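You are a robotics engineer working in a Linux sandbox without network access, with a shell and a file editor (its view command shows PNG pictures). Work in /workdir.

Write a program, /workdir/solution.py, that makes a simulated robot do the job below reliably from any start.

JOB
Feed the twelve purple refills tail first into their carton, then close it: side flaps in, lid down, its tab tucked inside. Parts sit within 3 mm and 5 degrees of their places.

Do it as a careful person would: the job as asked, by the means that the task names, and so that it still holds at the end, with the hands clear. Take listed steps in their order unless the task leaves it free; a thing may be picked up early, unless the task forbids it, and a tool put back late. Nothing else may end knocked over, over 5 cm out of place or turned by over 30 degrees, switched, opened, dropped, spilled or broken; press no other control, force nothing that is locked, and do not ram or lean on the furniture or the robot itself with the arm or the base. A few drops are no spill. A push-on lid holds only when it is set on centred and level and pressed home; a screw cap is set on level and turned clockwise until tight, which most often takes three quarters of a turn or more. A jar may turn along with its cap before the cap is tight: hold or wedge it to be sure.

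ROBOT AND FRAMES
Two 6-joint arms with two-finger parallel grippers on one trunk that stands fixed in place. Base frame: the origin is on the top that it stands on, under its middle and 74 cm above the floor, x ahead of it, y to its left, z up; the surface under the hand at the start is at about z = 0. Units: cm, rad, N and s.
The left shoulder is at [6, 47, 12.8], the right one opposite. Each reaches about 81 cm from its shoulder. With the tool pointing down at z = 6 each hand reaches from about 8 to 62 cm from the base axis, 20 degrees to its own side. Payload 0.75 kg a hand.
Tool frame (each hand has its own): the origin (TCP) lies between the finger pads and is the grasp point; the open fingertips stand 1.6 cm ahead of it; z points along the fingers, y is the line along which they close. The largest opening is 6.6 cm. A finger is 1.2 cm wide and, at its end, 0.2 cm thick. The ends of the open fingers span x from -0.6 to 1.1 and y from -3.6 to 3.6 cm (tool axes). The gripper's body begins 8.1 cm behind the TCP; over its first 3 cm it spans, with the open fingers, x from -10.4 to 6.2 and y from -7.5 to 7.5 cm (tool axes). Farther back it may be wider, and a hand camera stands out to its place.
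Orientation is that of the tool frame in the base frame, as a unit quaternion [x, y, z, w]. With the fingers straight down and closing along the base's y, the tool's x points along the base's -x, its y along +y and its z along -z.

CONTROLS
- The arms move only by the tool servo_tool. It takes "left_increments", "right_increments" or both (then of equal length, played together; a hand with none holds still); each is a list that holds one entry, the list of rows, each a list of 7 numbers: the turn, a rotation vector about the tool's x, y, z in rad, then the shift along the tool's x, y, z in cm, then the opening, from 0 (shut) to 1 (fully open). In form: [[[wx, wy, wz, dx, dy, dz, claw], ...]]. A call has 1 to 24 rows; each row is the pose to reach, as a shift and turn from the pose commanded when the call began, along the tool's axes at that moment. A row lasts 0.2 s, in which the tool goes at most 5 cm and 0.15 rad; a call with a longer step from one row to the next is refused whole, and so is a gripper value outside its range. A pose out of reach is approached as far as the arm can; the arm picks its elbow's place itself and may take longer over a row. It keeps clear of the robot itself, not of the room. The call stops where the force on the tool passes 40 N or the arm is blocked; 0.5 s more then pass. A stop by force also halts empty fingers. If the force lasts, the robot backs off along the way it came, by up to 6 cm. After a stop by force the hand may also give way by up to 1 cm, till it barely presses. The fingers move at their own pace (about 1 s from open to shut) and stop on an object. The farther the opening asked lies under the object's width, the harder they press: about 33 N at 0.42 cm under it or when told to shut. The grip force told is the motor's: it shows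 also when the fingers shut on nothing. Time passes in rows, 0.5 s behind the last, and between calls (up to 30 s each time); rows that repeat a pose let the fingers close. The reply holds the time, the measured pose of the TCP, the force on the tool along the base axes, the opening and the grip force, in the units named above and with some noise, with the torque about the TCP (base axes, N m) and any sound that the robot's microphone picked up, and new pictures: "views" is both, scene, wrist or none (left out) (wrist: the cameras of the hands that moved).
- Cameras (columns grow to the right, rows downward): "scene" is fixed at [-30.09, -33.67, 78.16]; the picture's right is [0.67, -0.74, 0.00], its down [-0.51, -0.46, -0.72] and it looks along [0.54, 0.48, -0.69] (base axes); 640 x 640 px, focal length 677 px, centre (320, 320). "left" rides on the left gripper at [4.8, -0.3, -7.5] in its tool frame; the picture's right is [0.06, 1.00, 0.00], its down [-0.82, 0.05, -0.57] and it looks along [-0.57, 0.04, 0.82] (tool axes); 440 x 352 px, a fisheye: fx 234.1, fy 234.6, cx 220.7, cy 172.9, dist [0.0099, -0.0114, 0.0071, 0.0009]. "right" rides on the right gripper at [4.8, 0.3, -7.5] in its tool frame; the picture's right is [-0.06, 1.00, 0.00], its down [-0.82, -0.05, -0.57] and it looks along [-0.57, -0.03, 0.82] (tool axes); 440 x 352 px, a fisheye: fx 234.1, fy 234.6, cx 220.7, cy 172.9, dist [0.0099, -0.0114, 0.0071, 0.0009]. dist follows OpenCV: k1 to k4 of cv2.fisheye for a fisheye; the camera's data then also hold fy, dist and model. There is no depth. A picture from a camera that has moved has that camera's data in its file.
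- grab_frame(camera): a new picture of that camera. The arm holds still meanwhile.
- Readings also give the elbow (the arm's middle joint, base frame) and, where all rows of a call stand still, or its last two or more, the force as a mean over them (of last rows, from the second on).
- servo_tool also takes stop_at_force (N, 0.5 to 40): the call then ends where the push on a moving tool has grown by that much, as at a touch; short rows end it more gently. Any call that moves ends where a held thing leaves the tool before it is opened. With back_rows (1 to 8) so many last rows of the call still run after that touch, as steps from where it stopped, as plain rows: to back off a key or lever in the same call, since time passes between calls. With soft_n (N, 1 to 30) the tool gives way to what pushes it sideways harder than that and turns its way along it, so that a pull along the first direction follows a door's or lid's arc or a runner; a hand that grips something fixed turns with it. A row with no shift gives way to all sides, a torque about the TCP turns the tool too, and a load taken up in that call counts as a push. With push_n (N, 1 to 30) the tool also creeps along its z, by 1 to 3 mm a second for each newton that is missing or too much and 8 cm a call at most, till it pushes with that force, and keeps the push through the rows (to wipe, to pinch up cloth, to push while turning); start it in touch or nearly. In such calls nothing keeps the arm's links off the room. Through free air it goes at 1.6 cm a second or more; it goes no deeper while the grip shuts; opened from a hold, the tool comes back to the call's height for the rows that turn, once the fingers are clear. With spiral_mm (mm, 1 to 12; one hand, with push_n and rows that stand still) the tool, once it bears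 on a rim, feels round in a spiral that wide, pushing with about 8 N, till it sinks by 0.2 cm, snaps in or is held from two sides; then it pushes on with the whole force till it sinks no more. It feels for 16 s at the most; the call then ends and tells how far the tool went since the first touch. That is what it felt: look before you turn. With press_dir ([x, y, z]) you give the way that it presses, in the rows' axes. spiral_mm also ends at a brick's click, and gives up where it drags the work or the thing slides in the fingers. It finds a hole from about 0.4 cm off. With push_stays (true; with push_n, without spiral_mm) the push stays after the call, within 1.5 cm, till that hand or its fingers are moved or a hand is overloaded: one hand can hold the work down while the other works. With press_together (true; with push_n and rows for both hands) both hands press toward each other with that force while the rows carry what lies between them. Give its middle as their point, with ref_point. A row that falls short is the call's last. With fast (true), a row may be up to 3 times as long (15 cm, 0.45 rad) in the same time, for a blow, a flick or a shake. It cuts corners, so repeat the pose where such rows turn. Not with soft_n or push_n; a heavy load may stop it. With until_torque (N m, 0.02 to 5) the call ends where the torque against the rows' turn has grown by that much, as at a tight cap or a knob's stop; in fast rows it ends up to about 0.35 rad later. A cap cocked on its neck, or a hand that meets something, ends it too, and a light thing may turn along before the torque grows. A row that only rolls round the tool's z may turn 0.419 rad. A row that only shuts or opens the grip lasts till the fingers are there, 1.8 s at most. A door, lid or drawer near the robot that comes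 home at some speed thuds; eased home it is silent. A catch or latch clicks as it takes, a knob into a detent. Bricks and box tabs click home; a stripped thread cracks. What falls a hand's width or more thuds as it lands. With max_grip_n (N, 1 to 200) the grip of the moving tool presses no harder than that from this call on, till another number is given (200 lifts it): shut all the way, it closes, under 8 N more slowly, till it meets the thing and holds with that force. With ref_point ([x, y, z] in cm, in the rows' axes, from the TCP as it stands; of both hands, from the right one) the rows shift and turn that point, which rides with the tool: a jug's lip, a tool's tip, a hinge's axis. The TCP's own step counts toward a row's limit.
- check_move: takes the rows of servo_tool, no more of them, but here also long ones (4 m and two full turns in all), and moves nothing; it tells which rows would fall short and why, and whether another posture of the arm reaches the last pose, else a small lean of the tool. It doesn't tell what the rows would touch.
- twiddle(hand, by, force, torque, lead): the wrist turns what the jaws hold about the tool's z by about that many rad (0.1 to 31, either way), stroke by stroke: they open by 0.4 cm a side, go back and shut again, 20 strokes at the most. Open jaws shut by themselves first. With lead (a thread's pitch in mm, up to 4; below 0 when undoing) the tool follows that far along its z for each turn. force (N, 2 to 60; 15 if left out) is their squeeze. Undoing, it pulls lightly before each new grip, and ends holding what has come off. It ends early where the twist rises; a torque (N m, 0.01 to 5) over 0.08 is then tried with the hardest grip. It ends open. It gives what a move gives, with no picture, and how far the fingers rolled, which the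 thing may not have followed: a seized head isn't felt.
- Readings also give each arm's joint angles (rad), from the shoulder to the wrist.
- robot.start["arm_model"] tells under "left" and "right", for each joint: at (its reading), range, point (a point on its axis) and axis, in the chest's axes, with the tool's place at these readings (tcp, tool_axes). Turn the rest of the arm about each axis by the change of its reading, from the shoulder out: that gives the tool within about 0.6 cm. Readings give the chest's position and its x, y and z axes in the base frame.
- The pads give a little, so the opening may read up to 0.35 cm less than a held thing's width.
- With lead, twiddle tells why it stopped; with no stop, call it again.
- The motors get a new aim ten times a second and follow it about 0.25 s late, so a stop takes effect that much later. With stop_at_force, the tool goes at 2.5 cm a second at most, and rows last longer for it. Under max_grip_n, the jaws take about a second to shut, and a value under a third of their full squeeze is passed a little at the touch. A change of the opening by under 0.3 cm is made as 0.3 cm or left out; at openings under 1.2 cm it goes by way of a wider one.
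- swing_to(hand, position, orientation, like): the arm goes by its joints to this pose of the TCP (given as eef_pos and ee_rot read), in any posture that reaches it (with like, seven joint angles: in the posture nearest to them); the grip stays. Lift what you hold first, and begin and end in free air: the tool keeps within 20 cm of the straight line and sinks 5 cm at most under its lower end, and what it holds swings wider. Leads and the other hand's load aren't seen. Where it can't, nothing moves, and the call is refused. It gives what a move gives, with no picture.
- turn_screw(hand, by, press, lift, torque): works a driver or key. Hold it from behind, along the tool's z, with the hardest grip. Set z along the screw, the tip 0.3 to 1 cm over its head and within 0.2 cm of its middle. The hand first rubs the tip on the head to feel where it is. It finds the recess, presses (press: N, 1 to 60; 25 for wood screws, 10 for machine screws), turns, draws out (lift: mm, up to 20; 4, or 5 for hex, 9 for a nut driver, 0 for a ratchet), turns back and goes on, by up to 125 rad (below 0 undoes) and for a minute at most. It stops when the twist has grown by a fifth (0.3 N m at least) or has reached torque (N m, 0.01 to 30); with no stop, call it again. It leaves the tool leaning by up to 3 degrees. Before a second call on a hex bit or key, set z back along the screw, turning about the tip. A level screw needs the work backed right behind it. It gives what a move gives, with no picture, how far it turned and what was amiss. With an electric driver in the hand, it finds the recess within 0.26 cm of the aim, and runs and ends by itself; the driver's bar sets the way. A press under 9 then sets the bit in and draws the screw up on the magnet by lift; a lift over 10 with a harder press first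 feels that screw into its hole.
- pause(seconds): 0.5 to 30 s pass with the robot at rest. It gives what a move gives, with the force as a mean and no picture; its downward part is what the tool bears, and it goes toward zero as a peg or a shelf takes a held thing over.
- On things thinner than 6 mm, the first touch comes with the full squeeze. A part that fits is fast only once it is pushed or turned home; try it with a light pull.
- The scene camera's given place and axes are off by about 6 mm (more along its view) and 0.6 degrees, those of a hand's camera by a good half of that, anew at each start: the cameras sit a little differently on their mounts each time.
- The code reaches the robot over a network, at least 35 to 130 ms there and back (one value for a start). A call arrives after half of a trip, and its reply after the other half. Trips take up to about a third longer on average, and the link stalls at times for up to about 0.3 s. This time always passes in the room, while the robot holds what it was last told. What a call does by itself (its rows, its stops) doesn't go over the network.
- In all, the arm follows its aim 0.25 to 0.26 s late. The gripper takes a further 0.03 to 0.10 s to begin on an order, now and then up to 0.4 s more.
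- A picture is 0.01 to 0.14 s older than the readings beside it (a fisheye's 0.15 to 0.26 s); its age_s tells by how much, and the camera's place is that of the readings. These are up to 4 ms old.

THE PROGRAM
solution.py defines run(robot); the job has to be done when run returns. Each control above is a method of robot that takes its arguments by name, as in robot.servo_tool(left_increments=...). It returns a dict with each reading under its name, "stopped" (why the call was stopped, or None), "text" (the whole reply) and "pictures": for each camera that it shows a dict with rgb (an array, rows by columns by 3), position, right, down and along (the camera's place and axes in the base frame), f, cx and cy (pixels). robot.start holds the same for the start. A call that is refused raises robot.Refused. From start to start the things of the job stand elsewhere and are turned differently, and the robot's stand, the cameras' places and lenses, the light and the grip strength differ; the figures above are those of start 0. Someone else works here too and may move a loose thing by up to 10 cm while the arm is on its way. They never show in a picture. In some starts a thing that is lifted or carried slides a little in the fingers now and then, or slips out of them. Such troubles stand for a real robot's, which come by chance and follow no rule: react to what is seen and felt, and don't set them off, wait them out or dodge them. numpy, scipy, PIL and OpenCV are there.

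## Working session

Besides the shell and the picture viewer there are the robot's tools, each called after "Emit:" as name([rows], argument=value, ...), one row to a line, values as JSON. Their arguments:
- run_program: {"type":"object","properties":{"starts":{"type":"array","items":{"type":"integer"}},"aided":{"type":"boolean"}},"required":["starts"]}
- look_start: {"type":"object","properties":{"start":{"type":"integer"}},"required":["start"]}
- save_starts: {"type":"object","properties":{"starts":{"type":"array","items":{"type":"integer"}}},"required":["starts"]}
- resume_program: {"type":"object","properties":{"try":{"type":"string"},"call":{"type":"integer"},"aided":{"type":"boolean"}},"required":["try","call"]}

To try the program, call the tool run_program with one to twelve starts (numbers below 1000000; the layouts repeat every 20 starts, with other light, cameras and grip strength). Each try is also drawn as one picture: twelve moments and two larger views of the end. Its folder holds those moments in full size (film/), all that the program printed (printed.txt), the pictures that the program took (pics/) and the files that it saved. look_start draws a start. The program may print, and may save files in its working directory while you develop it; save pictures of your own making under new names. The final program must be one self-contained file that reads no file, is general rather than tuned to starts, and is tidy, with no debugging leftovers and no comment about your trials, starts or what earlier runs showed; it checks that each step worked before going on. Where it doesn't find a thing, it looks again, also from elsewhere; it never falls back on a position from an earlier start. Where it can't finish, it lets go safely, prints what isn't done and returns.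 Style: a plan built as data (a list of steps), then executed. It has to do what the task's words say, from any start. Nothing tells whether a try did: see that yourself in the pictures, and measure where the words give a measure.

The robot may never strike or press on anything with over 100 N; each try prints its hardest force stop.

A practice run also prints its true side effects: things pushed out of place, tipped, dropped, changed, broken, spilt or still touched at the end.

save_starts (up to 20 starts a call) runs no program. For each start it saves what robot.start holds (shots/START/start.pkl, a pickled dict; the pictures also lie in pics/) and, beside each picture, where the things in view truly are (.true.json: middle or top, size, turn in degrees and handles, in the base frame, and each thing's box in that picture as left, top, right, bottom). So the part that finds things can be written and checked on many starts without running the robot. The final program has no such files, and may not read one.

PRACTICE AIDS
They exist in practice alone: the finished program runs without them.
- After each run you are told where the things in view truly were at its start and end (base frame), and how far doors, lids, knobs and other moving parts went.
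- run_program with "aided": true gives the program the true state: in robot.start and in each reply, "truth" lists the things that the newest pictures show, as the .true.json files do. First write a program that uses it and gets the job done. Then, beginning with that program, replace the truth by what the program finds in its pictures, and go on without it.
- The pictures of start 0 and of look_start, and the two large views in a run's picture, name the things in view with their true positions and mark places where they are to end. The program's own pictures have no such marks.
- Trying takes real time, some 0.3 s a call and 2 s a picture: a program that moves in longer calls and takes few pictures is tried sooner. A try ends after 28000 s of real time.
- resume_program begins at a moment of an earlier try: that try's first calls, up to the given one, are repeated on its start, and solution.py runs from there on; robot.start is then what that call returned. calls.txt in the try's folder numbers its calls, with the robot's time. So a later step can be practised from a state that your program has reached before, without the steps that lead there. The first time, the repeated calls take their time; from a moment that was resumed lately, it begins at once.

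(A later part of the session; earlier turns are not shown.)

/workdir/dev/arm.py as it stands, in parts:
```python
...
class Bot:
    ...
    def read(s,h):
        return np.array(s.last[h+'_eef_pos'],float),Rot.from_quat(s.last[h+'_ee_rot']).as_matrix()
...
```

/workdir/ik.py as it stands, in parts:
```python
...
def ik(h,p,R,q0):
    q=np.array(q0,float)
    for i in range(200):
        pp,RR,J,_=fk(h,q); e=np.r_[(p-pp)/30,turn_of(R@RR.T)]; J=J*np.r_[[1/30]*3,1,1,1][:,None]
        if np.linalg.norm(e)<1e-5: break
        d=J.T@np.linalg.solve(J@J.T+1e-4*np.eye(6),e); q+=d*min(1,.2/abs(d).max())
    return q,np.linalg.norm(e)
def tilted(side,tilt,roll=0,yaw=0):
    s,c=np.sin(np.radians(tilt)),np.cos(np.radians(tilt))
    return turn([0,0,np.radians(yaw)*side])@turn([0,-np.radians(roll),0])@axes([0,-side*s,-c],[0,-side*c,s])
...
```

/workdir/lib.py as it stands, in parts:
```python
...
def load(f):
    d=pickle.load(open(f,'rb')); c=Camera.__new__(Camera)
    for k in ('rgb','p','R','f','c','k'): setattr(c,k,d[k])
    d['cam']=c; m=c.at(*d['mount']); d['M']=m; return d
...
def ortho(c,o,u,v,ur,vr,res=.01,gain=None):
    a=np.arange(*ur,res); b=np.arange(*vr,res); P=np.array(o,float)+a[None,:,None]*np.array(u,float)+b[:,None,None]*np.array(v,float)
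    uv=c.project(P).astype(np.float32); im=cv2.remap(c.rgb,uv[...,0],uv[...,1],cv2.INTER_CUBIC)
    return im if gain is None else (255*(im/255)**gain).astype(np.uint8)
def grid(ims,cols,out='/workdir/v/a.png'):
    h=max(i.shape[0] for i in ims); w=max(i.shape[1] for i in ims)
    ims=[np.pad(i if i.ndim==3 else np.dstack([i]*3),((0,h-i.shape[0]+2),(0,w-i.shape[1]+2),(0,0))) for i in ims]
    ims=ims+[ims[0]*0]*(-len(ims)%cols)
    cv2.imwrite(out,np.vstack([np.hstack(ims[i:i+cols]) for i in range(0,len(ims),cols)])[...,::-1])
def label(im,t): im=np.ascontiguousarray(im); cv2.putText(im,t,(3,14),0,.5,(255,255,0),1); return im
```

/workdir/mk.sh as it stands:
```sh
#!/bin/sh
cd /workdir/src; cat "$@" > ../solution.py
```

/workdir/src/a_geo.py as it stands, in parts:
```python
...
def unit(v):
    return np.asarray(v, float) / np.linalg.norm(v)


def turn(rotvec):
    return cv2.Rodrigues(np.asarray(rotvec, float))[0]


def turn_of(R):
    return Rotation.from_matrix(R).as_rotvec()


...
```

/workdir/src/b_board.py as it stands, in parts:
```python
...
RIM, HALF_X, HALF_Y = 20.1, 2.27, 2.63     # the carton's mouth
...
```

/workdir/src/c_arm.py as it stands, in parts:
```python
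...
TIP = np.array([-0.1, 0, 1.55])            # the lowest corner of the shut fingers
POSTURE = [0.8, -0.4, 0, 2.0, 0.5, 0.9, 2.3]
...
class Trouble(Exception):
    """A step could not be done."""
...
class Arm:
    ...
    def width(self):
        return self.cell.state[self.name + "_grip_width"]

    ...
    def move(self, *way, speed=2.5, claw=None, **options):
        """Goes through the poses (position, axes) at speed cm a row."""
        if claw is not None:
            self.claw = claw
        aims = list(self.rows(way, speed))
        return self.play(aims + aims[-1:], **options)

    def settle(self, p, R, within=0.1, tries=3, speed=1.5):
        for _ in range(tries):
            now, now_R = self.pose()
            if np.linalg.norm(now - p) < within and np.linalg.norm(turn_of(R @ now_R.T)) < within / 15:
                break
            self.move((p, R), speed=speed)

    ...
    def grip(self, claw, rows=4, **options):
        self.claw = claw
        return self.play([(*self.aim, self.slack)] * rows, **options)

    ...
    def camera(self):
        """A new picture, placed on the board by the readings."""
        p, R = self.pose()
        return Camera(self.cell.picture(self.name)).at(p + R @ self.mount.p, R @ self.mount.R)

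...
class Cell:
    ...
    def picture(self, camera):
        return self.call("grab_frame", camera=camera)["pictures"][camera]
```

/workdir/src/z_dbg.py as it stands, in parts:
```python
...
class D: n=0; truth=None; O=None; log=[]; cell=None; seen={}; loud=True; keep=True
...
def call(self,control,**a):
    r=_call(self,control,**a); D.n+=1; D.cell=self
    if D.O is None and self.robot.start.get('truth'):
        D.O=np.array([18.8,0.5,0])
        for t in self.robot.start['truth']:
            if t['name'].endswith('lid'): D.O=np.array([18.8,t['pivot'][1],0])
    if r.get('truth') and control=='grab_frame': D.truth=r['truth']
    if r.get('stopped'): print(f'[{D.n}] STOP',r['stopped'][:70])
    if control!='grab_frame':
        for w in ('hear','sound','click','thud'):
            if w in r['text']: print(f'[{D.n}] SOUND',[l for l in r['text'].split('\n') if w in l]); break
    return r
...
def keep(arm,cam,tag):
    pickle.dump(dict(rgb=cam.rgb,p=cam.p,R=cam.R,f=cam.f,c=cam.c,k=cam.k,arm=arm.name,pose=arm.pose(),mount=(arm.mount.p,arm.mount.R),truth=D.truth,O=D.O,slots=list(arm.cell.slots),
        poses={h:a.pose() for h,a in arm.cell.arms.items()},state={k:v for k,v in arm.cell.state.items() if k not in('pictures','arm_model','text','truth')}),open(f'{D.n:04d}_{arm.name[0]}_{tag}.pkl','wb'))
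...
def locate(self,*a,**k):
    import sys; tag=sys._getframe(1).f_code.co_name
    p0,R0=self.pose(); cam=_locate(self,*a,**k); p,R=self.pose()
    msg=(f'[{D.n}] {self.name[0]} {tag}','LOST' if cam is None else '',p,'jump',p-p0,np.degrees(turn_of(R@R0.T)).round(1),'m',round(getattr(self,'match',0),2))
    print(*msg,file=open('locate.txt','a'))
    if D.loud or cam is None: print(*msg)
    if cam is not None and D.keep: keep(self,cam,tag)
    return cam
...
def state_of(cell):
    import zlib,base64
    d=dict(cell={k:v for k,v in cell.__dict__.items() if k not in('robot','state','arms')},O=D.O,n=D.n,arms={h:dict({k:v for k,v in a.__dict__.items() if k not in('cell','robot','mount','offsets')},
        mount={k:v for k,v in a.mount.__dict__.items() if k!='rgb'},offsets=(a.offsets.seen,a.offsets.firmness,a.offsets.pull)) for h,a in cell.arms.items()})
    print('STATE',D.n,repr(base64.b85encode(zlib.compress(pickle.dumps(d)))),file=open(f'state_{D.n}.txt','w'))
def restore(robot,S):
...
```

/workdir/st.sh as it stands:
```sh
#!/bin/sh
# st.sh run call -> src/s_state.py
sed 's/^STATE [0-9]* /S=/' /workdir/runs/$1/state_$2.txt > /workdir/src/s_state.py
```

```bash
cd /workdir; cat ik.py; python3 - <<'E'
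import pickle,numpy as np
np.set_printoptions(precision=2,suppress=True,linewidth=170)
s=pickle.load(open('/workdir/shots/0/start.pkl','rb'))
for h in ('left','right'):
    m=s['arm_model'][h]
    for k,v in m.items(): print(h,k,np.array(v).tolist())
E
python3 - <<'E'
import pickle,glob,numpy as np
np.set_printoptions(precision=2,suppress=True,linewidth=170)
for f in sorted(glob.glob('/workdir/runs/032_start7/*.pkl'))[:60]:
    if 'held' in f: continue
    d=pickle.load(open(f,'rb')); print(f[-14:],np.array(d['state']['left_joint angles']),np.array(d['state']['right_joint angles']))
E
```

```text
exec(open('/workdir/lib.py').read())
S0=pickle.load(open('/workdir/shots/0/start.pkl','rb'))
MODEL={h:{k:np.array(v) for k,v in S0['arm_model'][h].items()} for h in('left','right')}
CH=np.array(S0['chest position']); O=np.array([18.8,.5,0])
def fk(h,q):
    m=MODEL[h]; R,t,lines=np.eye(3),np.zeros(3),[]
    for ax,pt,an in zip(m['axis'],m['point'],q-m['at']):
        lines.append((R@ax,R@pt+t)); s=turn(ax*an); t,R=t+R@(pt-s@pt),R@s
    tcp=R@m['tcp']+t; J=np.array([np.r_[np.cross(a,tcp-o),a] for a,o in lines]).T
    return tcp+CH-O,R@m['tool_axes'].T,J,[o+CH-O for a,o in lines]
def ik(h,p,R,q0):
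    q=np.array(q0,float)
    for i in range(200):
        pp,RR,J,_=fk(h,q); e=np.r_[(p-pp)/30,turn_of(R@RR.T)]; J=J*np.r_[[1/30]*3,1,1,1][:,None]
        if np.linalg.norm(e)<1e-5: break
        d=J.T@np.linalg.solve(J@J.T+1e-4*np.eye(6),e); q+=d*min(1,.2/abs(d).max())
    return q,np.linalg.norm(e)
def tilted(side,tilt,roll=0,yaw=0):
    s,c=np.sin(np.radians(tilt)),np.cos(np.radians(tilt))
    return turn([0,0,np.radians(yaw)*side])@turn([0,-np.radians(roll),0])@axes([0,-side*s,-c],[0,-side*c,s])
if __name__=='__main__':
    q=np.array(S0['right_joint angles']); p,R,_,_=fk('right',q); print(p+O,S0['right_eef_pos'],Rotation.from_matrix(R).as_quat(),S0['right_ee_rot'])
    for tilt,roll,yaw in [(40,0,0),(55,0,0),(72,0,0),(72,20,0),(72,35,0),(40,-20,0),(40,-40,0),(40,20,0),(40,40,0),(30,40,0),(30,60,0),(40,0,30),(40,0,60),(40,0,90),(55,0,90),(65,0,90),(65,0,70),(65,0,50),(90,0,70),(40,0,-30),(60,0,-30),(80,0,-30)]:
        R=tilted(-1,tilt,roll,yaw); p=np.array([0,-1,20.3])-R@TIP; q=np.array(POSTURE)
        for t in np.linspace(.1,1,10): q,e=ik('right',p,tilted(-1,40+(tilt-40)*t,roll*t,yaw*t),q)
        print(tilt,roll,yaw,q,round(e,4),'wrist',fk('right',q)[3][5],'z',R[:,2])
left at [1.0451, 0.22916, 0.0, 1.03184, 0.00157, 1.90066, 1.03969]
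left range [[-3.05433, 3.05433], [-1.81514, 1.22173], [0.0, 0.0], [0.03491, 3.10669], [-3.05433, 3.05433], [-1.8326, 2.19911], [-3.05433, 3.05433]]
left point [[6.0, 47.0, -4.8], [6.0, 47.0, 0.0], [6.0, 47.0, 0.0], [12.33, 36.09, 27.87], [21.89, 19.61, 33.96], [26.67, 11.38, 37.01], [26.55, 11.55, 26.54]]
left axis [[0.0, 0.0, -1.0], [0.865, 0.5018, 0.0], [0.0, 0.0, 0.0], [0.865, 0.5018, 0.0], [-0.4779, 0.8238, -0.3049], [0.8652, 0.5014, -0.0015], [0.0113, -0.0166, 0.9998]]
left slides [False, False, False, False, False, False, False]
left tcp [26.45, 11.71, 17.04]
left tool_axes [[-0.9999, 0.0051, 0.0106], [0.0053, 0.9999, 0.0165], [-0.0105, 0.0166, -0.9998]]
right at [1.06325, 0.41853, 0.0, 0.74351, 0.00105, 2.00189, 1.05523]
right range [[-3.05433, 3.05433], [-1.81514, 1.22173], [0.0, 0.0], [0.03491, 3.10669], [-3.05433, 3.05433], [-1.8326, 2.19911], [-3.05433, 3.05433]]
right point [[6.0, -47.0, -4.8], [6.0, -47.0, 0.0], [6.0, -47.0, 0.0], [14.57, -31.59, 24.99], [23.49, -15.55, 32.94], [27.95, -7.53, 36.92], [27.83, -7.73, 26.44]]
right axis [[0.0, 0.0, 1.0], [-0.874, 0.486, 0.0], [0.0, 0.0, 0.0], [-0.874, 0.486, 0.0], [0.446, 0.802, 0.3974], [-0.8742, 0.4856, 0.001], [-0.0118, -0.0192, -0.9997]]
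right slides [False, False, False, False, False, False, False]
right tcp [27.72, -7.91, 16.95]
right tool_axes [[-0.9999, -0.0077, 0.0112], [-0.0079, 0.9998, -0.0191], [-0.011, -0.0192, -0.9998]]
066_l_must.pkl [1.23 0.17 0.   1.38 0.29 0.93 2.67] [ 0.34 -0.77  0.    2.12  0.68  1.49  2.03]
105_r_must.pkl [ 0.78 -0.57  0.    2.    0.55  1.23  2.27] [ 1.16 -0.12  0.    1.75  0.35  0.86  2.65]
138_r_must.pkl [ 0.78 -0.57  0.    2.    0.55  1.23  2.27] [ 1.16 -0.12  0.    1.75  0.35  0.85  2.65]
166_l_must.pkl [1.23 0.17 0.   1.39 0.29 0.94 2.68] [ 0.33 -0.77  0.    2.11  0.68  1.51  2.03]
194_l_must.pkl [1.23 0.18 0.   1.39 0.3  0.94 2.67] [ 0.33 -0.77  0.    2.11  0.68  1.51  2.03]
237_r_must.pkl [ 0.78 -0.57  0.    2.    0.56  1.22  2.26] [ 1.16 -0.12  0.    1.76  0.36  0.86  2.64]
266_r_must.pkl [ 0.78 -0.57  0.    2.    0.56  1.22  2.26] [ 1.16 -0.11  0.    1.74  0.35  0.86  2.66]
294_l_must.pkl [1.23 0.18 0.   1.38 0.3  0.94 2.67] [ 0.32 -0.75  0.    2.11  0.69  1.51  2.01]
320_l_must.pkl [1.23 0.17 0.   1.39 0.3  0.93 2.67] [ 0.31 -0.75  0.    2.11  0.69  1.51  2.01]
352_r_must.pkl [ 0.78 -0.57  0.    2.    0.55  1.21  2.26] [ 1.16 -0.11  0.    1.74  0.35  0.87  2.65]
386_r_must.pkl [ 0.78 -0.57  0.    2.    0.55  1.21  2.26] [ 1.16 -0.12  0.    1.75  0.34  0.86  2.66]
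412_l_must.pkl [1.23 0.17 0.   1.4  0.3  0.93 2.68] [ 0.33 -0.75  0.    2.11  0.69  1.5   2.03]
0457_r_obs.pkl [ 1.26 -0.02  0.    2.09  2.46  0.22  0.2 ] [ 0.87 -0.21  0.    2.63  2.28  0.95  0.59]
0460_r_obs.pkl [ 1.29 -0.03  0.    2.1   2.63  0.2   0.05] [ 0.87 -0.21  0.    2.63  2.28  0.95  0.59]
0463_r_obs.pkl [ 1.29 -0.03  0.    2.1   2.63  0.2   0.05] [ 0.87 -0.21  0.    2.63  2.28  0.95  0.59]
0466_r_obs.pkl [ 1.34 -0.03  0.    2.11  2.62  0.2   0.05] [ 0.87 -0.21  0.    2.63  2.28  0.95  0.59]
0471_r_obs.pkl [1.13 0.02 0.   1.87 1.37 0.43 1.6 ] [ 0.87 -0.21  0.    2.64  2.28  0.95  0.59]
0474_r_obs.pkl [1.13 0.03 0.   1.9  1.49 0.43 1.48] [ 0.87 -0.21  0.    2.64  2.28  0.95  0.59]
0477_r_obs.pkl [1.15 0.04 0.   1.93 1.57 0.4  1.4 ] [ 0.87 -0.21  0.    2.64  2.28  0.95  0.59]
0480_r_obs.pkl [1.16 0.04 0.   1.96 1.66 0.39 1.31] [ 0.87 -0.21  0.    2.64  2.28  0.95  0.59]
0483_r_obs.pkl [1.16 0.06 0.   1.97 1.73 0.4  1.22] [ 0.87 -0.21  0.    2.64  2.28  0.95  0.59]
0485_r_obs.pkl [1.16 0.08 0.   1.99 1.81 0.41 1.15] [ 0.87 -0.21  0.    2.64  2.28  0.95  0.59]
0487_r_obs.pkl [1.15 0.08 0.   1.99 1.78 0.42 1.16] [ 0.87 -0.21  0.    2.64  2.28  0.95  0.59]
0489_r_obs.pkl [1.15 0.08 0.   1.97 1.73 0.42 1.22] [ 0.87 -0.21  0.    2.64  2.28  0.95  0.59]
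0491_r_obs.pkl [1.14 0.07 0.   1.95 1.66 0.42 1.29] [ 0.87 -0.21  0.    2.64  2.28  0.95  0.59]
0493_r_obs.pkl [1.17 0.06 0.   1.96 1.67 0.39 1.29] [ 0.87 -0.21  0.    2.64  2.28  0.95  0.59]
0495_r_obs.pkl [1.18 0.04 0.   1.97 1.7  0.36 1.27] [ 0.87 -0.21  0.    2.64  2.28  0.95  0.59]
0497_r_obs.pkl [1.18 0.04 0.   1.97 1.74 0.37 1.24] [ 0.87 -0.21  0.    2.64  2.28  0.95  0.59]
0499_r_obs.pkl [1.19 0.05 0.   1.98 1.78 0.36 1.19] [ 0.87 -0.21  0.    2.64  2.28  0.95  0.59]
0501_r_obs.pkl [1.2  0.04 0.   1.98 1.79 0.34 1.19] [ 0.87 -0.21  0.    2.64  2.28  0.95  0.59]
0503_r_obs.pkl [1.2  0.04 0.   2.   1.86 0.34 1.12] [ 0.87 -0.21  0.    2.64  2.28  0.95  0.59]
0505_r_obs.pkl [1.23 0.   0.   1.94 1.48 0.33 1.51] [ 0.87 -0.21  0.    2.64  2.28  0.95  0.59]
```

```bash
cd /workdir; cat > t25.py <<'E'
exec(open('/workdir/ik.py').read().split("if __name__")[0])
def pose(side,x,y,h,w,roll,tilt,yaw):
    R=tilted(side,tilt,roll,yaw); c=R[:,1]*np.sign(R[0,1])
    return np.array([x,y*side,RIM+h])+c*w/2-R@TIP,R
for a in [(-4,1.1,.3,3,22,68,0),(-1,1.35,.5,2.4,22,68,0),(-1,1.35,.5,2.4,22,68,8),(-1,1.35,.5,2.4,22,68,-8),(-.4,1.35,.5,6.6,15,68,0),(-.7,1.4,.5,0,25,68,0),(-.7,1.4,.5,0,10,68,0),(-.7,1.4,.5,0,0,68,0),(-1,1,1,0,0,55,0),(-1,1,1,0,0,40,0),(-2.2,.3,.3,4.5,-10,68,0),(-2.2,.3,.3,4.5,-10,75,0),(-2.2,.3,.3,4.5,-10,85,0)]:
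    out=[]
    for y0 in (-4.5,5.5):
        O=np.array([18.8,y0,0]); q=np.array(POSTURE)
        for t in np.linspace(.1,1,10):
            b=list(a); b[4]*=t; b[5]=40+(b[5]-40)*t; b[6]*=t
            q,e=ik('left',*pose(1,*b),q)
        out.append(q[[0,1,3,4,5,6]])
    print(a,*out)
E
python3 t25.py
```

```text
(-4, 1.1, 0.3, 3, 22, 68, 0) [ 1.34 -0.03  2.1   2.67  0.16  0.03] [ 1.24 -0.35  2.42  2.26  0.23  0.39]
(-1, 1.35, 0.5, 2.4, 22, 68, 0) [ 1.26 -0.02  2.09  2.29  0.21  0.37] [ 1.12 -0.32  2.4   2.01  0.31  0.6 ]
(-1, 1.35, 0.5, 2.4, 22, 68, 8) [ 1.34 -0.03  2.1  -2.75  0.15  5.51] [ 1.24 -0.34  2.41  2.89  0.15 -0.18]
(-1, 1.35, 0.5, 2.4, 22, 68, -8) [1.17 0.01 2.05 1.86 0.38 0.71] [ 1.01 -0.27  2.36  1.75  0.52  0.74]
(-0.4, 1.35, 0.5, 6.6, 15, 68, 0) [1.15 0.01 2.02 1.82 0.3  0.91] [ 0.98 -0.27  2.32  1.72  0.45  0.94]
(-0.7, 1.4, 0.5, 0, 25, 68, 0) [ 1.29 -0.02  2.11  2.6   0.2   0.03] [ 1.17 -0.33  2.42  2.23  0.28  0.35]
(-0.7, 1.4, 0.5, 0, 10, 68, 0) [ 1.23 -0.01  2.08  1.96  0.27  0.88] [ 1.08 -0.31  2.38  1.81  0.4   0.96]
(-0.7, 1.4, 0.5, 0, 0, 68, 0) [1.19 0.   2.06 1.78 0.36 1.2 ] [ 1.03 -0.29  2.36  1.69  0.5   1.21]
(-1, 1, 1, 0, 0, 55, 0) [1.23 0.01 1.87 0.73 0.43 2.26] [ 1.1  -0.28  2.18  0.89  0.5   2.03]
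(-1, 1, 1, 0, 0, 40, 0) [1.26 0.1  1.62 0.29 0.77 2.69] [ 1.16 -0.2   1.97  0.39  0.76  2.53]
(-2.2, 0.3, 0.3, 4.5, -10, 68, 0) [1.14 0.07 2.   1.72 0.46 1.4 ] [ 0.98 -0.2   2.31  1.68  0.61  1.35]
(-2.2, 0.3, 0.3, 4.5, -10, 75, 0) [1.15 0.08 2.07 2.11 0.54 1.01] [ 0.98 -0.18  2.39  1.99  0.68  1.05]
(-2.2, 0.3, 0.3, 4.5, -10, 85, 0) [1.15 0.14 2.15 2.48 0.74 0.66] [ 0.98 -0.11  2.47  2.32  0.88  0.72]
```

```bash
cd /workdir; cat > src/y_close.py <<'E'
def must(a):
    if a.locate() is None: raise Trouble('lost')
def at(a,x,y,h,w=0,roll=0,tilt=68):
    """pose with the FRONT fingertip's inner corner at x,y,RIM+h"""
    R=a.tilted(tilt)@turn([0,0,np.radians(roll)*a.side]) if roll>0 else a.tilted(tilt,roll)
    c=R[:,1]*np.sign(R[0,1])
    return np.array([x,y*a.side,RIM+h])+c*w/2-R@TIP,R
def tips(a):
    p,R=a.pose(); c=R[:,1]*np.sign(R[0,1]); w=a.width()
    return 'F%s B%s'%((p+R@TIP-c*w/2)-[0,0,RIM],(p+R@TIP+c*w/2)[[0,2]]-[0,RIM]) if w>.3 else 'T%s'%((p+R@TIP)-[0,0,RIM])
def glide(a,A,B,n,blind=False,**o):
    """from one (x,y,h,w,roll) to another in n rows, the opening in step"""
    way=[np.array(A)+(np.array(B)-np.array(A))*(i+1)/n for i in range(n)]
    aims=list(a.rows([at(a,*q) for q in way],9,at(a,*A) if blind else None)); assert len(aims)==n,(len(aims),n)
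    p0,R0=a.aim
    rows=[[*map(float, turn_of(R0.T @ R)), *map(float, R0.T @ (p - p0)), float(q[3]/6.6)] for (p,R,_),q in zip(aims,way)]
    a.cell.call('servo_tool',**{a.name+'_increments':[rows+rows[-1:]]},**o); a.aim,a.slack,a.claw=aims[-1][:2],aims[-1][2],B[3]/6.6
def script(cell,steps,log=None):
    """modes: m move, s settle, g glide, b blind glide; l locate; o keep a picture"""
    for hand,mode,*q in steps:
        a=cell.arms['left' if hand=='L' else 'right']; o=q.pop() if q and isinstance(q[-1],dict) else {}
        if q: q=(list(q)+[0,0,68][len(q)-3:])
        if 'm' in mode: a.move(at(a,*q),claw=q[3]/6.6,**o)
        if 'g' in mode or 'b' in mode: glide(a,a.q,q,o.pop('n',6),'b' in mode,**o)
        if 'w' in mode: a.grip(q[3]/6.6,**o)
        if 'l' in mode: a.locate()
        if 's' in mode: a.settle(*at(a,*q),.12,3)
        if q: a.q=q
        if 'o' in mode: keep(a,a.camera(),'obs')
        if 'S' in mode: state_of(cell)
        if 'p' in mode or 'o' in mode:
            if 'p' in mode: cell.picture('scene')
            d={t['name'][18:]:t for t in D.truth if 'now' in t}
            print(D.n,hand,tuple(q[:4]),tips(a),'w%.2f'%a.width(),' '.join('%s %g'%(k[:3],v['now']) for k,v in sorted(d.items())),(np.array(d['lid']['pivot'])-D.O).round(1)[:2] if 'lid' in d else '',file=log,flush=True)
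E
python3 - <<'E'
s=open('/workdir/src/z_dbg.py').read()
s=s.replace("    if control!='grab_frame':\n","    if 'out of reach' in r.get('text',''): print(f'[{D.n}] REACH',[l for l in r['text'].split('\\n') if 'out of reach' in l][0][-90:])\n    if control!='grab_frame':\n")
open('/workdir/src/z_dbg.py','w').write(s)
E
cat > t26.py <<'E'
exec(open('/workdir/ik.py').read().split("if __name__")[0])
for s in (1,-1):
    R=tilted(s,68)@turn([0,0,np.radians(20)*s]); print(R[:,1]*np.sign(R[0,1]),R[:,2], tilted(s,68,20)[:,1])
E
python3 t26.py
```

```text
[ 0.94 -0.13  0.32] [ 0.   -0.93 -0.37] [-0.94  0.   -0.34]
[0.94 0.13 0.32] [ 0.    0.93 -0.37] [0.94 0.   0.34]
```

```bash
cd /workdir; cat > src/e26.py <<'E'
def run(robot):
    D.loud=False; D.keep=False
    cell=restore(robot,S); L,Rr=cell.arms.values(); T=68
    for a in (L,Rr):
        a.move(([0,14*a.side,27],a.tilted(T)),claw=1); must(a)
    slow=dict(speed=.5)
    script(cell,[
      ('R','ml',-3,6,2,6.6,10),('R','mls',-.9,5,1.3,0,10),('R','m',-.9,2.3,1.3,0,10,slow),('R','mls',-.9,1.4,.55,0,10,slow),('R','lp'),
      ('L','ml',-.6,6,2,6.6,16),('L','mls',-.6,5,1.3,6.6,16),('L','m',-.6,2.3,1.3,6.6,16,slow),('L','mls',-.6,1.4,.55,6.6,16,slow),('L','lp'),
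      ('L','glp',-.6,1.4,.55,4,20),('L','glp',-.7,1.4,.55,3,24),('L','glp',-.9,1.4,.55,2.1,24),
      ('R','m',-.9,2.8,.9,0,10,slow),('R','m',-.9,5,1.5,0,10,dict(speed=1)),('R','mlp',1.3,4,3.4,0,0),('R','mlsp',1.1,1,3.2,0,0),('R','mlp',.1,1,2.4,0,0,slow),
      ('L','m',-.9,3,.8,2.8,24,slow),('L','mlp',-1.2,5.5,1.2,2.8,24,dict(speed=1)),
      ('R','mp',-.6,1,1.6,0,0,slow),('R','mlp',-1,1,.8,0,0,slow),('R','mlp',-1.1,1,.1,0,0,slow),('R','mlspS',-1.1,1,1.0,0,0,slow),
      ('L','mlp',-3.65,5.5,.8,6.6,-10),('L','mlsp',-3.65,3.5,.6,6.6,-10),('L','mlso',-3.65,.4,.55,6.6,-10,dict(speed=.8)),('R','o'),
      ('L','glo',-2.9,.4,.45,5.4,-10,dict(max_grip_n=5)),
      ('R','mp',-1,1,1.5,0,0,dict(speed=.15)),
      ('L','go',-2.5,.4,.4,4.9,-10),
      ('R','mp',-.8,1,2,0,0,dict(speed=.15)),
      ('L','gloS',-2.15,.4,.35,4.45,-10),('R','o'),
      ('R','mp',-1,1,1.4,0,0,dict(speed=.2)),('R','mo',-1.1,1,.9,0,0,dict(speed=.2)),('R','mo',-1.1,1,.6,0,0,dict(speed=.2)),
      ('L','go',-3.2,.4,.6,6.6,-10),('L','m',-3.2,6,2,6.6,-10),
      ('R','mlp',-1.3,1,0,0,0,dict(speed=.2)),('R','mlp',-1.3,1,3,0,0)])
E
./mk.sh a_geo.py b_board.py c_arm.py z_dbg.py y_close.py s_state.py e26.py
```

```text
(no output)
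```

Emit:
resume_program(try="032_start1", call=432, aided=true)

```text
start 1: the program ran to its end; ended at 607 s after 115 calls; force stops 0; side effects: dozen tuck is still touched; picture: runs/034_start1/film.png
truly, at the start (base frame, cm): purple ink refill middle [14.8, 14.0, 10.3], turned -180.0 degrees; purple ink refill middle [22.8, 14.0, 10.3], turned -180.0 degrees; purple ink refill middle [14.8, 18.5, 10.3], turned -180.0 degrees; purple ink refill middle [22.8, 18.5, 10.3], turned -180.0 degrees; purple ink refill middle [14.8, 23.0, 10.3], turned -180.0 degrees; purple ink refill middle [22.8, 23.0, 10.3], turned -180.0 degrees; purple ink refill middle [14.8, -13.0, 10.3], turned -180.0 degrees; purple ink refill middle [22.8, -13.0, 10.3], turned -180.0 degrees; purple ink refill middle [14.8, -17.5, 10.3], turned -180.0 degrees; purple ink refill middle [22.8, -17.5, 10.3], turned -180.0 degrees; purple ink refill middle [14.8, -22.0, 10.3], turned -180.0 degrees; purple ink refill middle [22.8, -22.0, 10.3], turned -180.0 degrees; purple ink carton tuck tab middle [23.4, 0.5, 24.1], turned to 12.0 degrees (shut 100.0, open 0.0); purple ink carton lid middle [22.0, 0.5, 21.7], turned to 122.0 degrees (shut 0.0, open 150.0); purple ink carton left flap middle [18.9, 3.6, 21.1], turned to 112.0 degrees (shut 0.0, open 140.0); purple ink carton right flap middle [19.0, -2.7, 21.0], turned to 118.0 degrees (shut 0.0, open 140.0)
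truly, at the end (base frame, cm): purple ink refill middle [18.1, -0.6, 10.5], turned 170.0 degrees; purple ink refill middle [17.4, -0.6, 10.5], turned -175.0 degrees; purple ink refill middle [18.8, -0.6, 10.5], turned -174.0 degrees; purple ink refill middle [17.7, 1.8, 10.5], turned 179.0 degrees; purple ink carton tuck tab middle [17.2, 0.6, 23.0], turned to 37.3 degrees (shut 100.0, open 0.0); purple ink carton right flap middle [19.0, -1.1, 20.3], turned to 9.9 degrees (shut 0.0, open 140.0); purple ink carton lid middle [19.5, 0.6, 21.5], turned to 40.6 degrees (shut 0.0, open 150.0); purple ink carton left flap middle [19.0, 2.2, 20.3], turned to 9.9 degrees (shut 0.0, open 140.0); purple ink refill carton middle [18.8, 0.6, 10.7], turned -91.0 degrees; refill packing board middle [18.8, 0.5, 3.5], turned -90.0 degrees; refill carton leaflet middle [42.3, -3.3, 13.3], turned -80.0 degrees
truly, parts that move: purple ink carton tuck tab turns from 100 (shut) to 0 (open) degrees: 12 at the start, 12 to 80.8 on the way, 37.3 at the end; purple ink carton lid turns from 0 (shut) to 150 (open) degrees: 122 at the start, -0 to 122.3 on the way, 40.6 at the end; purple ink carton left flap turns from 0 (shut) to 140 (open) degrees: 112 at the start, 1.4 to 112.1 on the way, 9.9 at the end; purple ink carton right flap turns from 0 (shut) to 140 (open) degrees: 118 at the start, 1.4 to 118.1 on the way, 9.9 at the end
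 -1.09  2.84] w0.00 lef 12.8 lid 48.3 rig 12.9 tuc 12.4 [1.6 0.1]
492 L (-1.2, 5.5, 1.2, 2.8) F[-1.2   5.54  1.39] B[1.4  2.46] w2.85 lef 12.5 lid 47.4 rig 12.5 tuc 12.4 [1.6 0. ]
494 R (-0.6, 1, 1.6, 0) T[-0.58 -0.94  1.46] w0.00 lef 5.3 lid 23.1 rig 5.3 tuc 12.4 [ 2.  -0.1]
[496] r script LOST [-1.   -2.32 21.59] jump [0. 0. 0.] [0. 0. 0.] m 0.0
497 R (-1, 1, 0.8, 0) T[-1.   -0.92  0.81] w0.00 lef 3.3 lid 12.3 rig 3.3 tuc 12.4 [ 2.  -0.1]
[499] r script LOST [-1.31 -2.36 20.8 ] jump [0. 0. 0.] [0. 0. 0.] m 0.0
500 R (-1.1, 1, 0.1, 0) T[-1.33 -0.96  0.03] w0.00 lef 1.4 lid -0 rig 1.4 tuc 12.4 [ 2.  -0.1]
[502] r script LOST [-1.12 -2.48 21.51] jump [0. 0. 0.] [0. 0. 0.] m 0.0
506 R (-1.1, 1, 1.0, 0) T[-1.23 -1.05  0.77] w0.00 lef 3 lid 10.6 rig 3 tuc 12.4 [ 2.  -0.1]
509 L (-3.65, 5.5, 0.8, 6.6) F[-3.42  5.03  1.16] B[ 3.08 -0.02] w6.60 lef 3.1 lid 11.3 tuc 12.4 [ 2.  -0.1]
515 L (-3.65, 3.5, 0.6, 6.6) F[-3.78  3.62  0.47] B[ 2.72 -0.64] w6.60 lef 3.3 lid 12.4 tuc 12.4 [ 2.  -0.1]
518 L (-3.65, 0.4, 0.55, 6.6) F[-3.56  0.33  0.5 ] B[ 2.94 -0.64] w6.60 lef 3.4 lid 12.7 tuc 12.4 [ 2.  -0.1]
519 R () T[-1.14 -0.96  0.85] w0.00 lef 3.4 lid 12.7 rig 3.4 tuc 12.4 [ 2.  -0.1]
522 L (-2.9, 0.4, 0.45, 5.4) F[-3.07  0.41  0.72] B[ 2.28 -0.21] w5.43 lef 3.7 lid 14.5 rig 3.7 tuc 46.5 [2. 0.]
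524 R (-1, 1, 1.5, 0) T[-1.1 -1.1  1.4] w0.00 lef 3.8 lid 14.9 rig 3.8 tuc 46.2 [2. 0.]
526 L (-2.5, 0.4, 0.4, 4.9) F[-2.4   0.39  0.13] B[ 2.38 -0.74] w4.86 lef 3.5 lid 13.1 rig 3.5 tuc 79.5 [2.1 0.1]
528 R (-0.8, 1, 2, 0) T[-0.94 -0.98  1.94] w0.00 lef 3.5 lid 13 rig 3.5 tuc 79.3 [2.1 0.1]
531 L (-2.15, 0.4, 0.35, 4.45) F[-2.45  0.43  0.42] B[ 2.24 -0.45] w4.77 lef 3.6 lid 13.6 rig 3.6 tuc 80.6 [2. 0.]
532 R () T[-0.92 -0.97  2.02] w0.00 lef 3.6 lid 13.6 rig 3.6 tuc 80.6 [2. 0.]
534 R (-1, 1, 1.4, 0) T[-0.82 -0.99  1.54] w0.00 lef 3.6 lid 13.7 rig 3.6 tuc 80.8 [2. 0.]
536 R (-1.1, 1, 0.9, 0) T[-1.04 -0.95  1.22] w0.00 lef 3.6 lid 13.7 rig 3.6 tuc 80.8 [2. 0.]
538 R (-1.1, 1, 0.6, 0) T[-1.17 -0.96  0.85] w0.00 lef 3.4 lid 12.9 rig 3.4 tuc 79.3 [1.9 0. ]
540 L (-3.2, 0.4, 0.6, 6.6) F[-2.98  0.4   0.57] B[ 3.49 -0.56] w6.57 lef 1.9 lid 3.2 rig 1.9 tuc 46.9 [2.1 0. ]
[543] r script LOST [-1.16 -2.43 20.81] jump [0. 0. 0.] [0. 0. 0.] m 0.0
544 R (-1.3, 1, 0, 0) T[-1.16 -1.04  0.02] w0.00 lef 1.4 lid -0 tuc 30 [2.1 0. ]
[546] r script LOST [-1.28 -2.41 23.54] jump [0. 0. 0.] [0. 0. 0.] m 0.0
547 R (-1.3, 1, 3, 0) T[-1.28 -1.01  2.76] w0.00 lef 9.9 lid 40.6 rig 9.9 tuc 37.2 [2.1 0. ]
```

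```bash
cd /workdir; cat runs/034_start1/printed.txt | head -30
```

```text
451 R () T[-0.88 -1.41  0.69] w0.00 lef 112.1 lid 122.2 rig 22.9 tuc 12 [2. 0.]
466 L () F[-0.6   1.39  0.6 ] B[5.75 2.29] w6.60 lef 16.9 lid 121.8 rig 24.6 tuc 12 [2. 0.]
469 L (-0.6, 1.4, 0.55, 4) F[-0.51  1.42  0.6 ] B[3.28 1.86] w4.02 lef 13.8 lid 101.3 rig 24.9 tuc 12.3 [2. 0.]
472 L (-0.7, 1.4, 0.55, 3) F[-0.68  1.42  0.55] B[2.09 1.69] w3.03 lef 11.2 lid 77.4 rig 25.2 tuc 12.4 [2. 0.]
475 L (-0.9, 1.4, 0.55, 2.1) F[-0.66  1.42  0.69] B[1.31 1.52] w2.16 lef 15.7 lid 64.1 rig 24.8 tuc 12.4 [1.7 0. ]
[479] r script LOST [ 1.17 -5.42 23.75] jump [0. 0. 0.] [0. 0. 0.] m 0.0
480 R (1.3, 4, 3.4, 0) T[ 1.17 -4.02  2.97] w0.00 lef 13.6 lid 63.6 rig 24.1 tuc 12.4 [1.6 0.1]
[482] r script LOST [ 1.45 -2.44 24.02] jump [0. 0. 0.] [0. 0. 0.] m 0.0
485 R (1.1, 1, 3.2, 0) T[ 1.04 -0.94  3.27] w0.00 lef 13 lid 63.1 rig 23.5 tuc 12.4 [1.6 0.1]
[487] r script LOST [ 0.35 -2.49 23.6 ] jump [0. 0. 0.] [0. 0. 0.] m 0.0
488 R (0.1, 1, 2.4, 0) T[ 0.37 -1.09  2.84] w0.00 lef 12.8 lid 48.3 rig 12.9 tuc 12.4 [1.6 0.1]
492 L (-1.2, 5.5, 1.2, 2.8) F[-1.2   5.54  1.39] B[1.4  2.46] w2.85 lef 12.5 lid 47.4 rig 12.5 tuc 12.4 [1.6 0. ]
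494 R (-0.6, 1, 1.6, 0) T[-0.58 -0.94  1.46] w0.00 lef 5.3 lid 23.1 rig 5.3 tuc 12.4 [ 2.  -0.1]
[496] r script LOST [-1.   -2.32 21.59] jump [0. 0. 0.] [0. 0. 0.] m 0.0
497 R (-1, 1, 0.8, 0) T[-1.   -0.92  0.81] w0.00 lef 3.3 lid 12.3 rig 3.3 tuc 12.4 [ 2.  -0.1]
[499] r script LOST [-1.31 -2.36 20.8 ] jump [0. 0. 0.] [0. 0. 0.] m 0.0
500 R (-1.1, 1, 0.1, 0) T[-1.33 -0.96  0.03] w0.00 lef 1.4 lid -0 rig 1.4 tuc 12.4 [ 2.  -0.1]
[502] r script LOST [-1.12 -2.48 21.51] jump [0. 0. 0.] [0. 0. 0.] m 0.0
506 R (-1.1, 1, 1.0, 0) T[-1.23 -1.05  0.77] w0.00 lef 3 lid 10.6 rig 3 tuc 12.4 [ 2.  -0.1]
509 L (-3.65, 5.5, 0.8, 6.6) F[-3.42  5.03  1.16] B[ 3.08 -0.02] w6.60 lef 3.1 lid 11.3 tuc 12.4 [ 2.  -0.1]
515 L (-3.65, 3.5, 0.6, 6.6) F[-3.78  3.62  0.47] B[ 2.72 -0.64] w6.60 lef 3.3 lid 12.4 tuc 12.4 [ 2.  -0.1]
518 L (-3.65, 0.4, 0.55, 6.6) F[-3.56  0.33  0.5 ] B[ 2.94 -0.64] w6.60 lef 3.4 lid 12.7 tuc 12.4 [ 2.  -0.1]
519 R () T[-1.14 -0.96  0.85] w0.00 lef 3.4 lid 12.7 rig 3.4 tuc 12.4 [ 2.  -0.1]
522 L (-2.9, 0.4, 0.45, 5.4) F[-3.07  0.41  0.72] B[ 2.28 -0.21] w5.43 lef 3.7 lid 14.5 rig 3.7 tuc 46.5 [2. 0.]
524 R (-1, 1, 1.5, 0) T[-1.1 -1.1  1.4] w0.00 lef 3.8 lid 14.9 rig 3.8 tuc 46.2 [2. 0.]
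526 L (-2.5, 0.4, 0.4, 4.9) F[-2.4   0.39  0.13] B[ 2.38 -0.74] w4.86 lef 3.5 lid 13.1 rig 3.5 tuc 79.5 [2.1 0.1]
528 R (-0.8, 1, 2, 0) T[-0.94 -0.98  1.94] w0.00 lef 3.5 lid 13 rig 3.5 tuc 79.3 [2.1 0.1]
531 L (-2.15, 0.4, 0.35, 4.45) F[-2.45  0.43  0.42] B[ 2.24 -0.45] w4.77 lef 3.6 lid 13.6 rig 3.6 tuc 80.6 [2. 0.]
532 R () T[-0.92 -0.97  2.02] w0.00 lef 3.6 lid 13.6 rig 3.6 tuc 80.6 [2. 0.]
534 R (-1, 1, 1.4, 0) T[-0.82 -0.99  1.54] w0.00 lef 3.6 lid 13.7 rig 3.6 tuc 80.8 [2. 0.]
```

```bash
cd /workdir; cat > ob2.py <<'E'
exec(open('/workdir/lib.py').read())
run=sys.argv[1]; ims=[]
for f in sorted(glob.glob(f'runs/{run}/*_obs.pkl'))[int(sys.argv[2]) if len(sys.argv)>2 else 0:][:12]:
    d=load(f); c=d['cam']; o=np.array([-.3,0,20.8]); z=unit(o-c.p); u=unit(np.array([1,0,0])-z*z[0]); v=np.cross(z,u); v=v if v[2]<0 else -v
    im=ortho(c,o,u,v,(-4.7,4.7),(-3.5,3.5),.025,.7)
    ims.append(label(im,f.split('/')[-1][:6]))
grid(ims,4)
E
python3 ob2.py 034_start1
```

```text
(no output)
```

View /workdir/v/a.png

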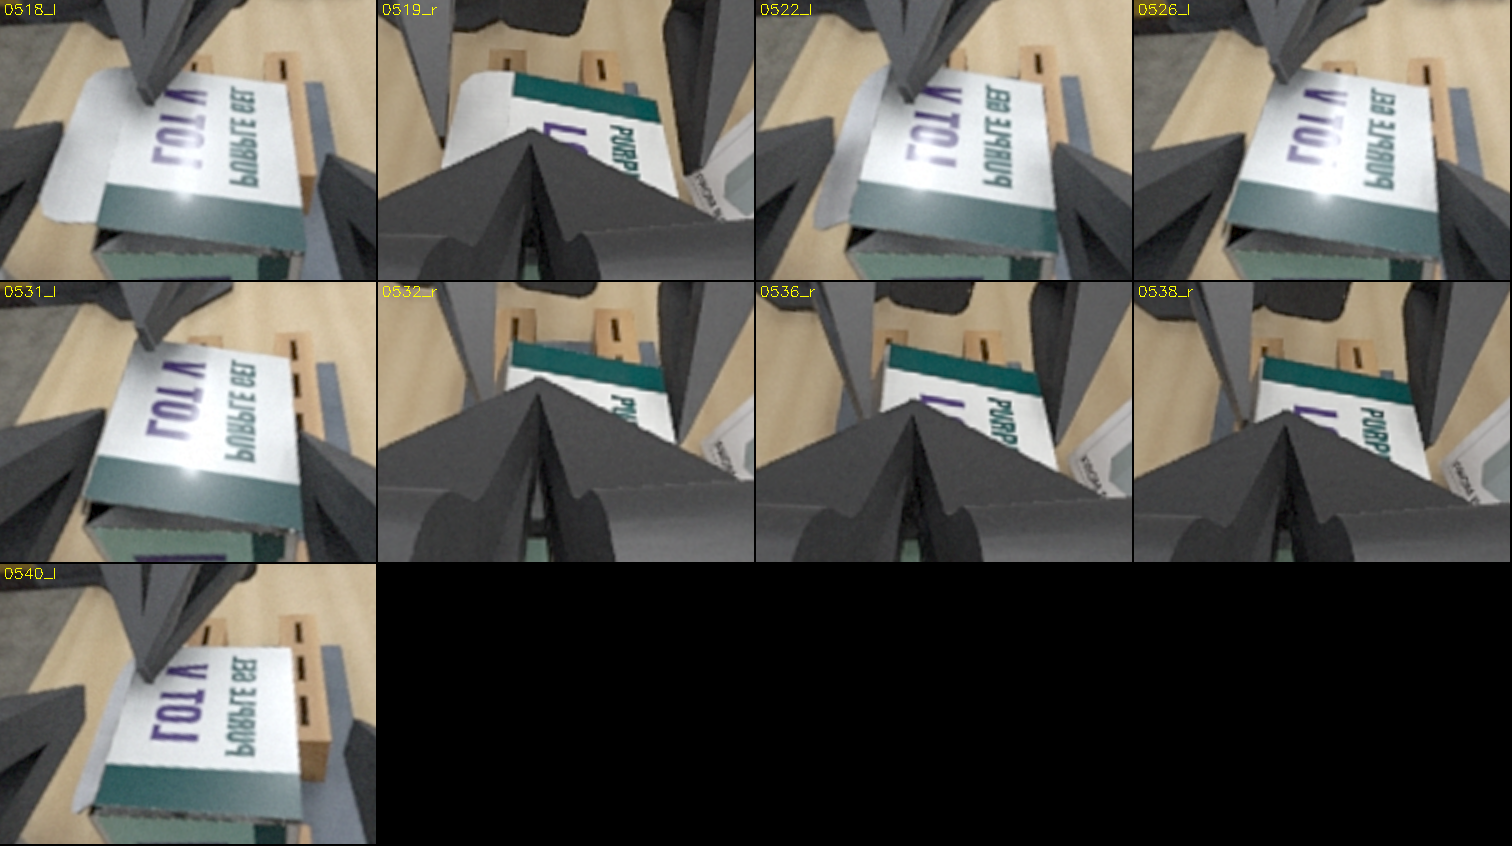

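```bash
cd /workdir; head -2 runs/034_start1/calls.txt; tail -1 runs/034_start1/calls.txt; ls runs/034_start1/state*; cat > src/e27.py <<'E'
def run(robot):
    D.loud=False; D.keep=False
    cell=restore(robot,S); L,Rr=cell.arms.values(); T=68
    slow=dict(speed=.3)
    script(cell,[
      ('R','mp',-1.1,1,1.1,0,0,slow),
      ('L','ml',-3.65,5.5,.8,6.6,-8),('L','mls',-3.65,3.5,.5,6.6,-8),('L','mlso',-3.65,.4,.4,6.6,-8,dict(speed=.8)),
      ('L','glo',-3.15,.4,.4,5.55,-8,dict(max_grip_n=5)),
      ('R','mp',-.9,1,2.0,0,0,slow),
      ('L','go',-3.0,.4,.9,5.55,-13),
      ('L','go',-2.55,.4,.8,5.0,-13),
      ('L','go',-2.0,.4,.6,4.2,-11),('L','loS'),
      ('L','go',-2.0,.4,.3,4.2,-8),
      ('R','mp',-1,1,1.4,0,0,dict(speed=.2)),('R','mp',-1.1,1,.9,0,0,dict(speed=.2)),('R','mp',-1.1,1,.6,0,0,dict(speed=.2)),('L','o'),
      ('L','go',-3.2,.4,.6,6.6,-8),
      ('R','mp',-1.3,1,-.1,0,0,dict(speed=.2)),('R','mp',-1.3,1,3,0,0),('L','o')])
E
sed -i "s/for w in ('hear','sound','click','thud')/for w in ('hear','sound','click','thud','microphone')/" src/z_dbg.py
./st.sh 034_start1 505 2>/dev/null || ls runs/034_start1/state*
```

```text
1 2.6 s servo_tool
2 4.2 s servo_tool
547 607.3 s grab_frame
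runs/034_start1/state_505.txt
runs/034_start1/state_531.txt
```

```bash
cd /workdir; ./mk.sh a_geo.py b_board.py c_arm.py z_dbg.py y_close.py s_state.py e27.py
```

```text
(no output)
```

Emit:
resume_program(try="034_start1", call=505, aided=true)

```text
start 1: the program ran to its end; ended at 607 s after 41 calls; force stops 0; side effects: dozen lid is still touched; picture: runs/035_start1/film.png
truly, at the start (base frame, cm): purple ink refill middle [14.8, 14.0, 10.3], turned -180.0 degrees; purple ink refill middle [22.8, 14.0, 10.3], turned -180.0 degrees; purple ink refill middle [14.8, 18.5, 10.3], turned -180.0 degrees; purple ink refill middle [22.8, 18.5, 10.3], turned -180.0 degrees; purple ink refill middle [14.8, 23.0, 10.3], turned -180.0 degrees; purple ink refill middle [22.8, 23.0, 10.3], turned -180.0 degrees; purple ink refill middle [14.8, -13.0, 10.3], turned -180.0 degrees; purple ink refill middle [22.8, -13.0, 10.3], turned -180.0 degrees; purple ink refill middle [14.8, -17.5, 10.3], turned -180.0 degrees; purple ink refill middle [22.8, -17.5, 10.3], turned -180.0 degrees; purple ink refill middle [14.8, -22.0, 10.3], turned -180.0 degrees; purple ink refill middle [22.8, -22.0, 10.3], turned -180.0 degrees; purple ink carton tuck tab middle [23.4, 0.5, 24.1], turned to 12.0 degrees (shut 100.0, open 0.0); purple ink carton lid middle [22.0, 0.5, 21.7], turned to 122.0 degrees (shut 0.0, open 150.0); purple ink carton left flap middle [18.9, 3.6, 21.1], turned to 112.0 degrees (shut 0.0, open 140.0); purple ink carton right flap middle [19.0, -2.7, 21.0], turned to 118.0 degrees (shut 0.0, open 140.0)
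truly, at the end (base frame, cm): purple ink carton left flap middle [18.5, 2.2, 20.1], turned to 2.7 degrees (shut 0.0, open 140.0); purple ink carton lid middle [18.5, 0.6, 20.5], turned to 8.3 degrees (shut 0.0, open 150.0); purple ink carton tuck tab middle [16.4, 0.6, 20.1], turned to 100.0 degrees (shut 100.0, open 0.0); purple ink refill carton middle [18.6, 0.6, 10.6], turned -90.0 degrees; refill packing board middle [18.8, 0.6, 3.5], turned -90.0 degrees; refill carton leaflet middle [42.3, -3.3, 13.3], turned -80.0 degrees
truly, parts that move: purple ink carton tuck tab turns from 100 (shut) to 0 (open) degrees: 12 at the start, 5.4 to 100 on the way, 100 at the end; purple ink carton lid turns from 0 (shut) to 150 (open) degrees: 122 at the start, -0 to 122.3 on the way, 8.3 at the end; purple ink carton left flap turns from 0 (shut) to 140 (open) degrees: 112 at the start, 1.4 to 112.1 on the way, 2.7 at the end; purple ink carton right flap turns from 0 (shut) to 140 (open) degrees: 118 at the start, 1.4 to 118.1 on the way, 2.7 at the end
507 R (-1.1, 1, 1.1, 0) T[-1.01 -1.    1.18] w0.00 lef 4.3 lid 17.8 rig 4.3 tuc 12.4 [ 2.1 -0.1]
517 L (-3.65, 0.4, 0.4, 6.6) F[-3.61  0.39  0.4 ] B[ 2.93 -0.52] w6.60 lef 5.1 lid 21.8 rig 5.1 tuc 12.4 [ 2.  -0.1]
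520 L (-3.15, 0.4, 0.4, 5.55) F[-3.18  0.46  0.62] B[ 2.38 -0.14] w5.61 lef 6.6 lid 28.8 rig 6.6 tuc 16.2 [2. 0.]
522 R (-0.9, 1, 2.0, 0) T[-0.96 -1.13  1.38] w0.00 lef 5 lid 21.2 rig 5 tuc 5.6 [2. 0.]
524 L (-3.0, 0.4, 0.9, 5.55) F[-3.16  0.36  0.82] B[ 2.37 -0.43] w5.67 lef 5.7 lid 24.9 rig 5.7 tuc 11.6 [ 2.  -0.1]
526 L (-2.55, 0.4, 0.8, 5.0) F[-3.12  0.35  0.88] B[ 2.37 -0.42] w5.64 lef 5.9 lid 25.8 rig 5.9 tuc 12.9 [ 2.  -0.1]
528 L (-2.0, 0.4, 0.6, 4.2) F[-2.55  0.35  0.63] B[ 2.58 -0.31] w5.22 lef 7.4 lid 32.3 rig 7.4 tuc 49.1 [ 2.3 -0.1]
530 L () F[-2.58  0.39  0.64] B[ 2.55 -0.3 ] w5.22 lef 7.4 lid 32.3 rig 7.4 tuc 49.7 [ 2.3 -0.1]
532 L (-2.0, 0.4, 0.3, 4.2) F[-1.79  0.39  0.16] B[ 2.39 -0.47] w4.23 lef 9.2 lid 38.6 rig 9.2 tuc 100 [ 2.1 -0.1]
534 R (-1, 1, 1.4, 0) T[-0.75 -0.9   2.22] w0.00 lef 8.3 lid 35.5 rig 8.3 tuc 100 [2. 0.]
536 R (-1.1, 1, 0.9, 0) T[-0.91 -0.84  2.13] w0.00 lef 8 lid 34.6 rig 8 tuc 100 [1.9 0. ]
538 R (-1.1, 1, 0.6, 0) T[-1.06 -0.83  1.9 ] w0.00 lef 7.6 lid 33.1 rig 7.6 tuc 100 [1.8 0.1]
539 L () F[-2.18  0.58 -0.37] B[ 2.07 -0.93] w4.29 lef 7.6 lid 33.1 rig 7.6 tuc 100 [1.8 0.1]
541 L (-3.2, 0.4, 0.6, 6.6) F[-2.59  0.66 -0.41] B[ 3.89 -1.33] w6.54 lef 7.6 lid 32.8 rig 7.6 tuc 100 [1.5 0.2]
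543 R (-1.3, 1, -0.1, 0) T[-1.34 -0.67  1.9 ] w0.00 lef 7.6 lid 32.8 rig 7.6 tuc 99.8 [1.6 0.2]
545 R (-1.3, 1, 3, 0) T[-1.32 -1.22  0.39] w0.00 lef 2.7 lid 8.8 rig 2.7 tuc 100 [1.6 0.1]
546 L () F[-2.69  0.47  0.04] B[ 3.84 -0.93] w6.60 lef 2.7 lid 8.5 rig 2.7 tuc 100 [1.6 0.1]
```

```bash
cd /workdir; cat > src/e27.py <<'E'
def run(robot):
    D.loud=False; D.keep=False
    cell=restore(robot,S); L,Rr=cell.arms.values(); T=68
    slow=dict(speed=.3)
    script(cell,[
      ('R','mp',-1.1,1.2,1.1,0,0,slow),
      ('L','ml',-3.65,5.5,.8,6.6,-8),('L','mls',-3.65,3.5,.5,6.6,-8),('L','mlso',-3.65,-.3,.4,6.6,-8,dict(speed=.8)),('R','p'),
      ('L','bo',-3.1,-.3,.45,5.4,-8,dict(max_grip_n=4)),('R','p'),
      ('R','bp',-.4,1.2,3.2,0,0),
      ('L','bo',-2.15,-.3,.35,4.45,-8),('L','lsoS',-2.15,-.3,.35,4.45,-8),
      ('R','bp',-.7,1.2,2,0,0),('R','bp',-1,1.2,1.2,0,0),('R','bp',-1.1,1.2,.4,0,0),('L','o'),
      ('L','bo',-3.2,-.3,.6,6.6,-8),
      ('R','bp',-1.3,1.2,-.3,0,0),('R','bp',-1.3,1.2,3,0,0),('L','o')])
E
./mk.sh a_geo.py b_board.py c_arm.py z_dbg.py y_close.py s_state.py e27.py
```

```text
(no output)
```

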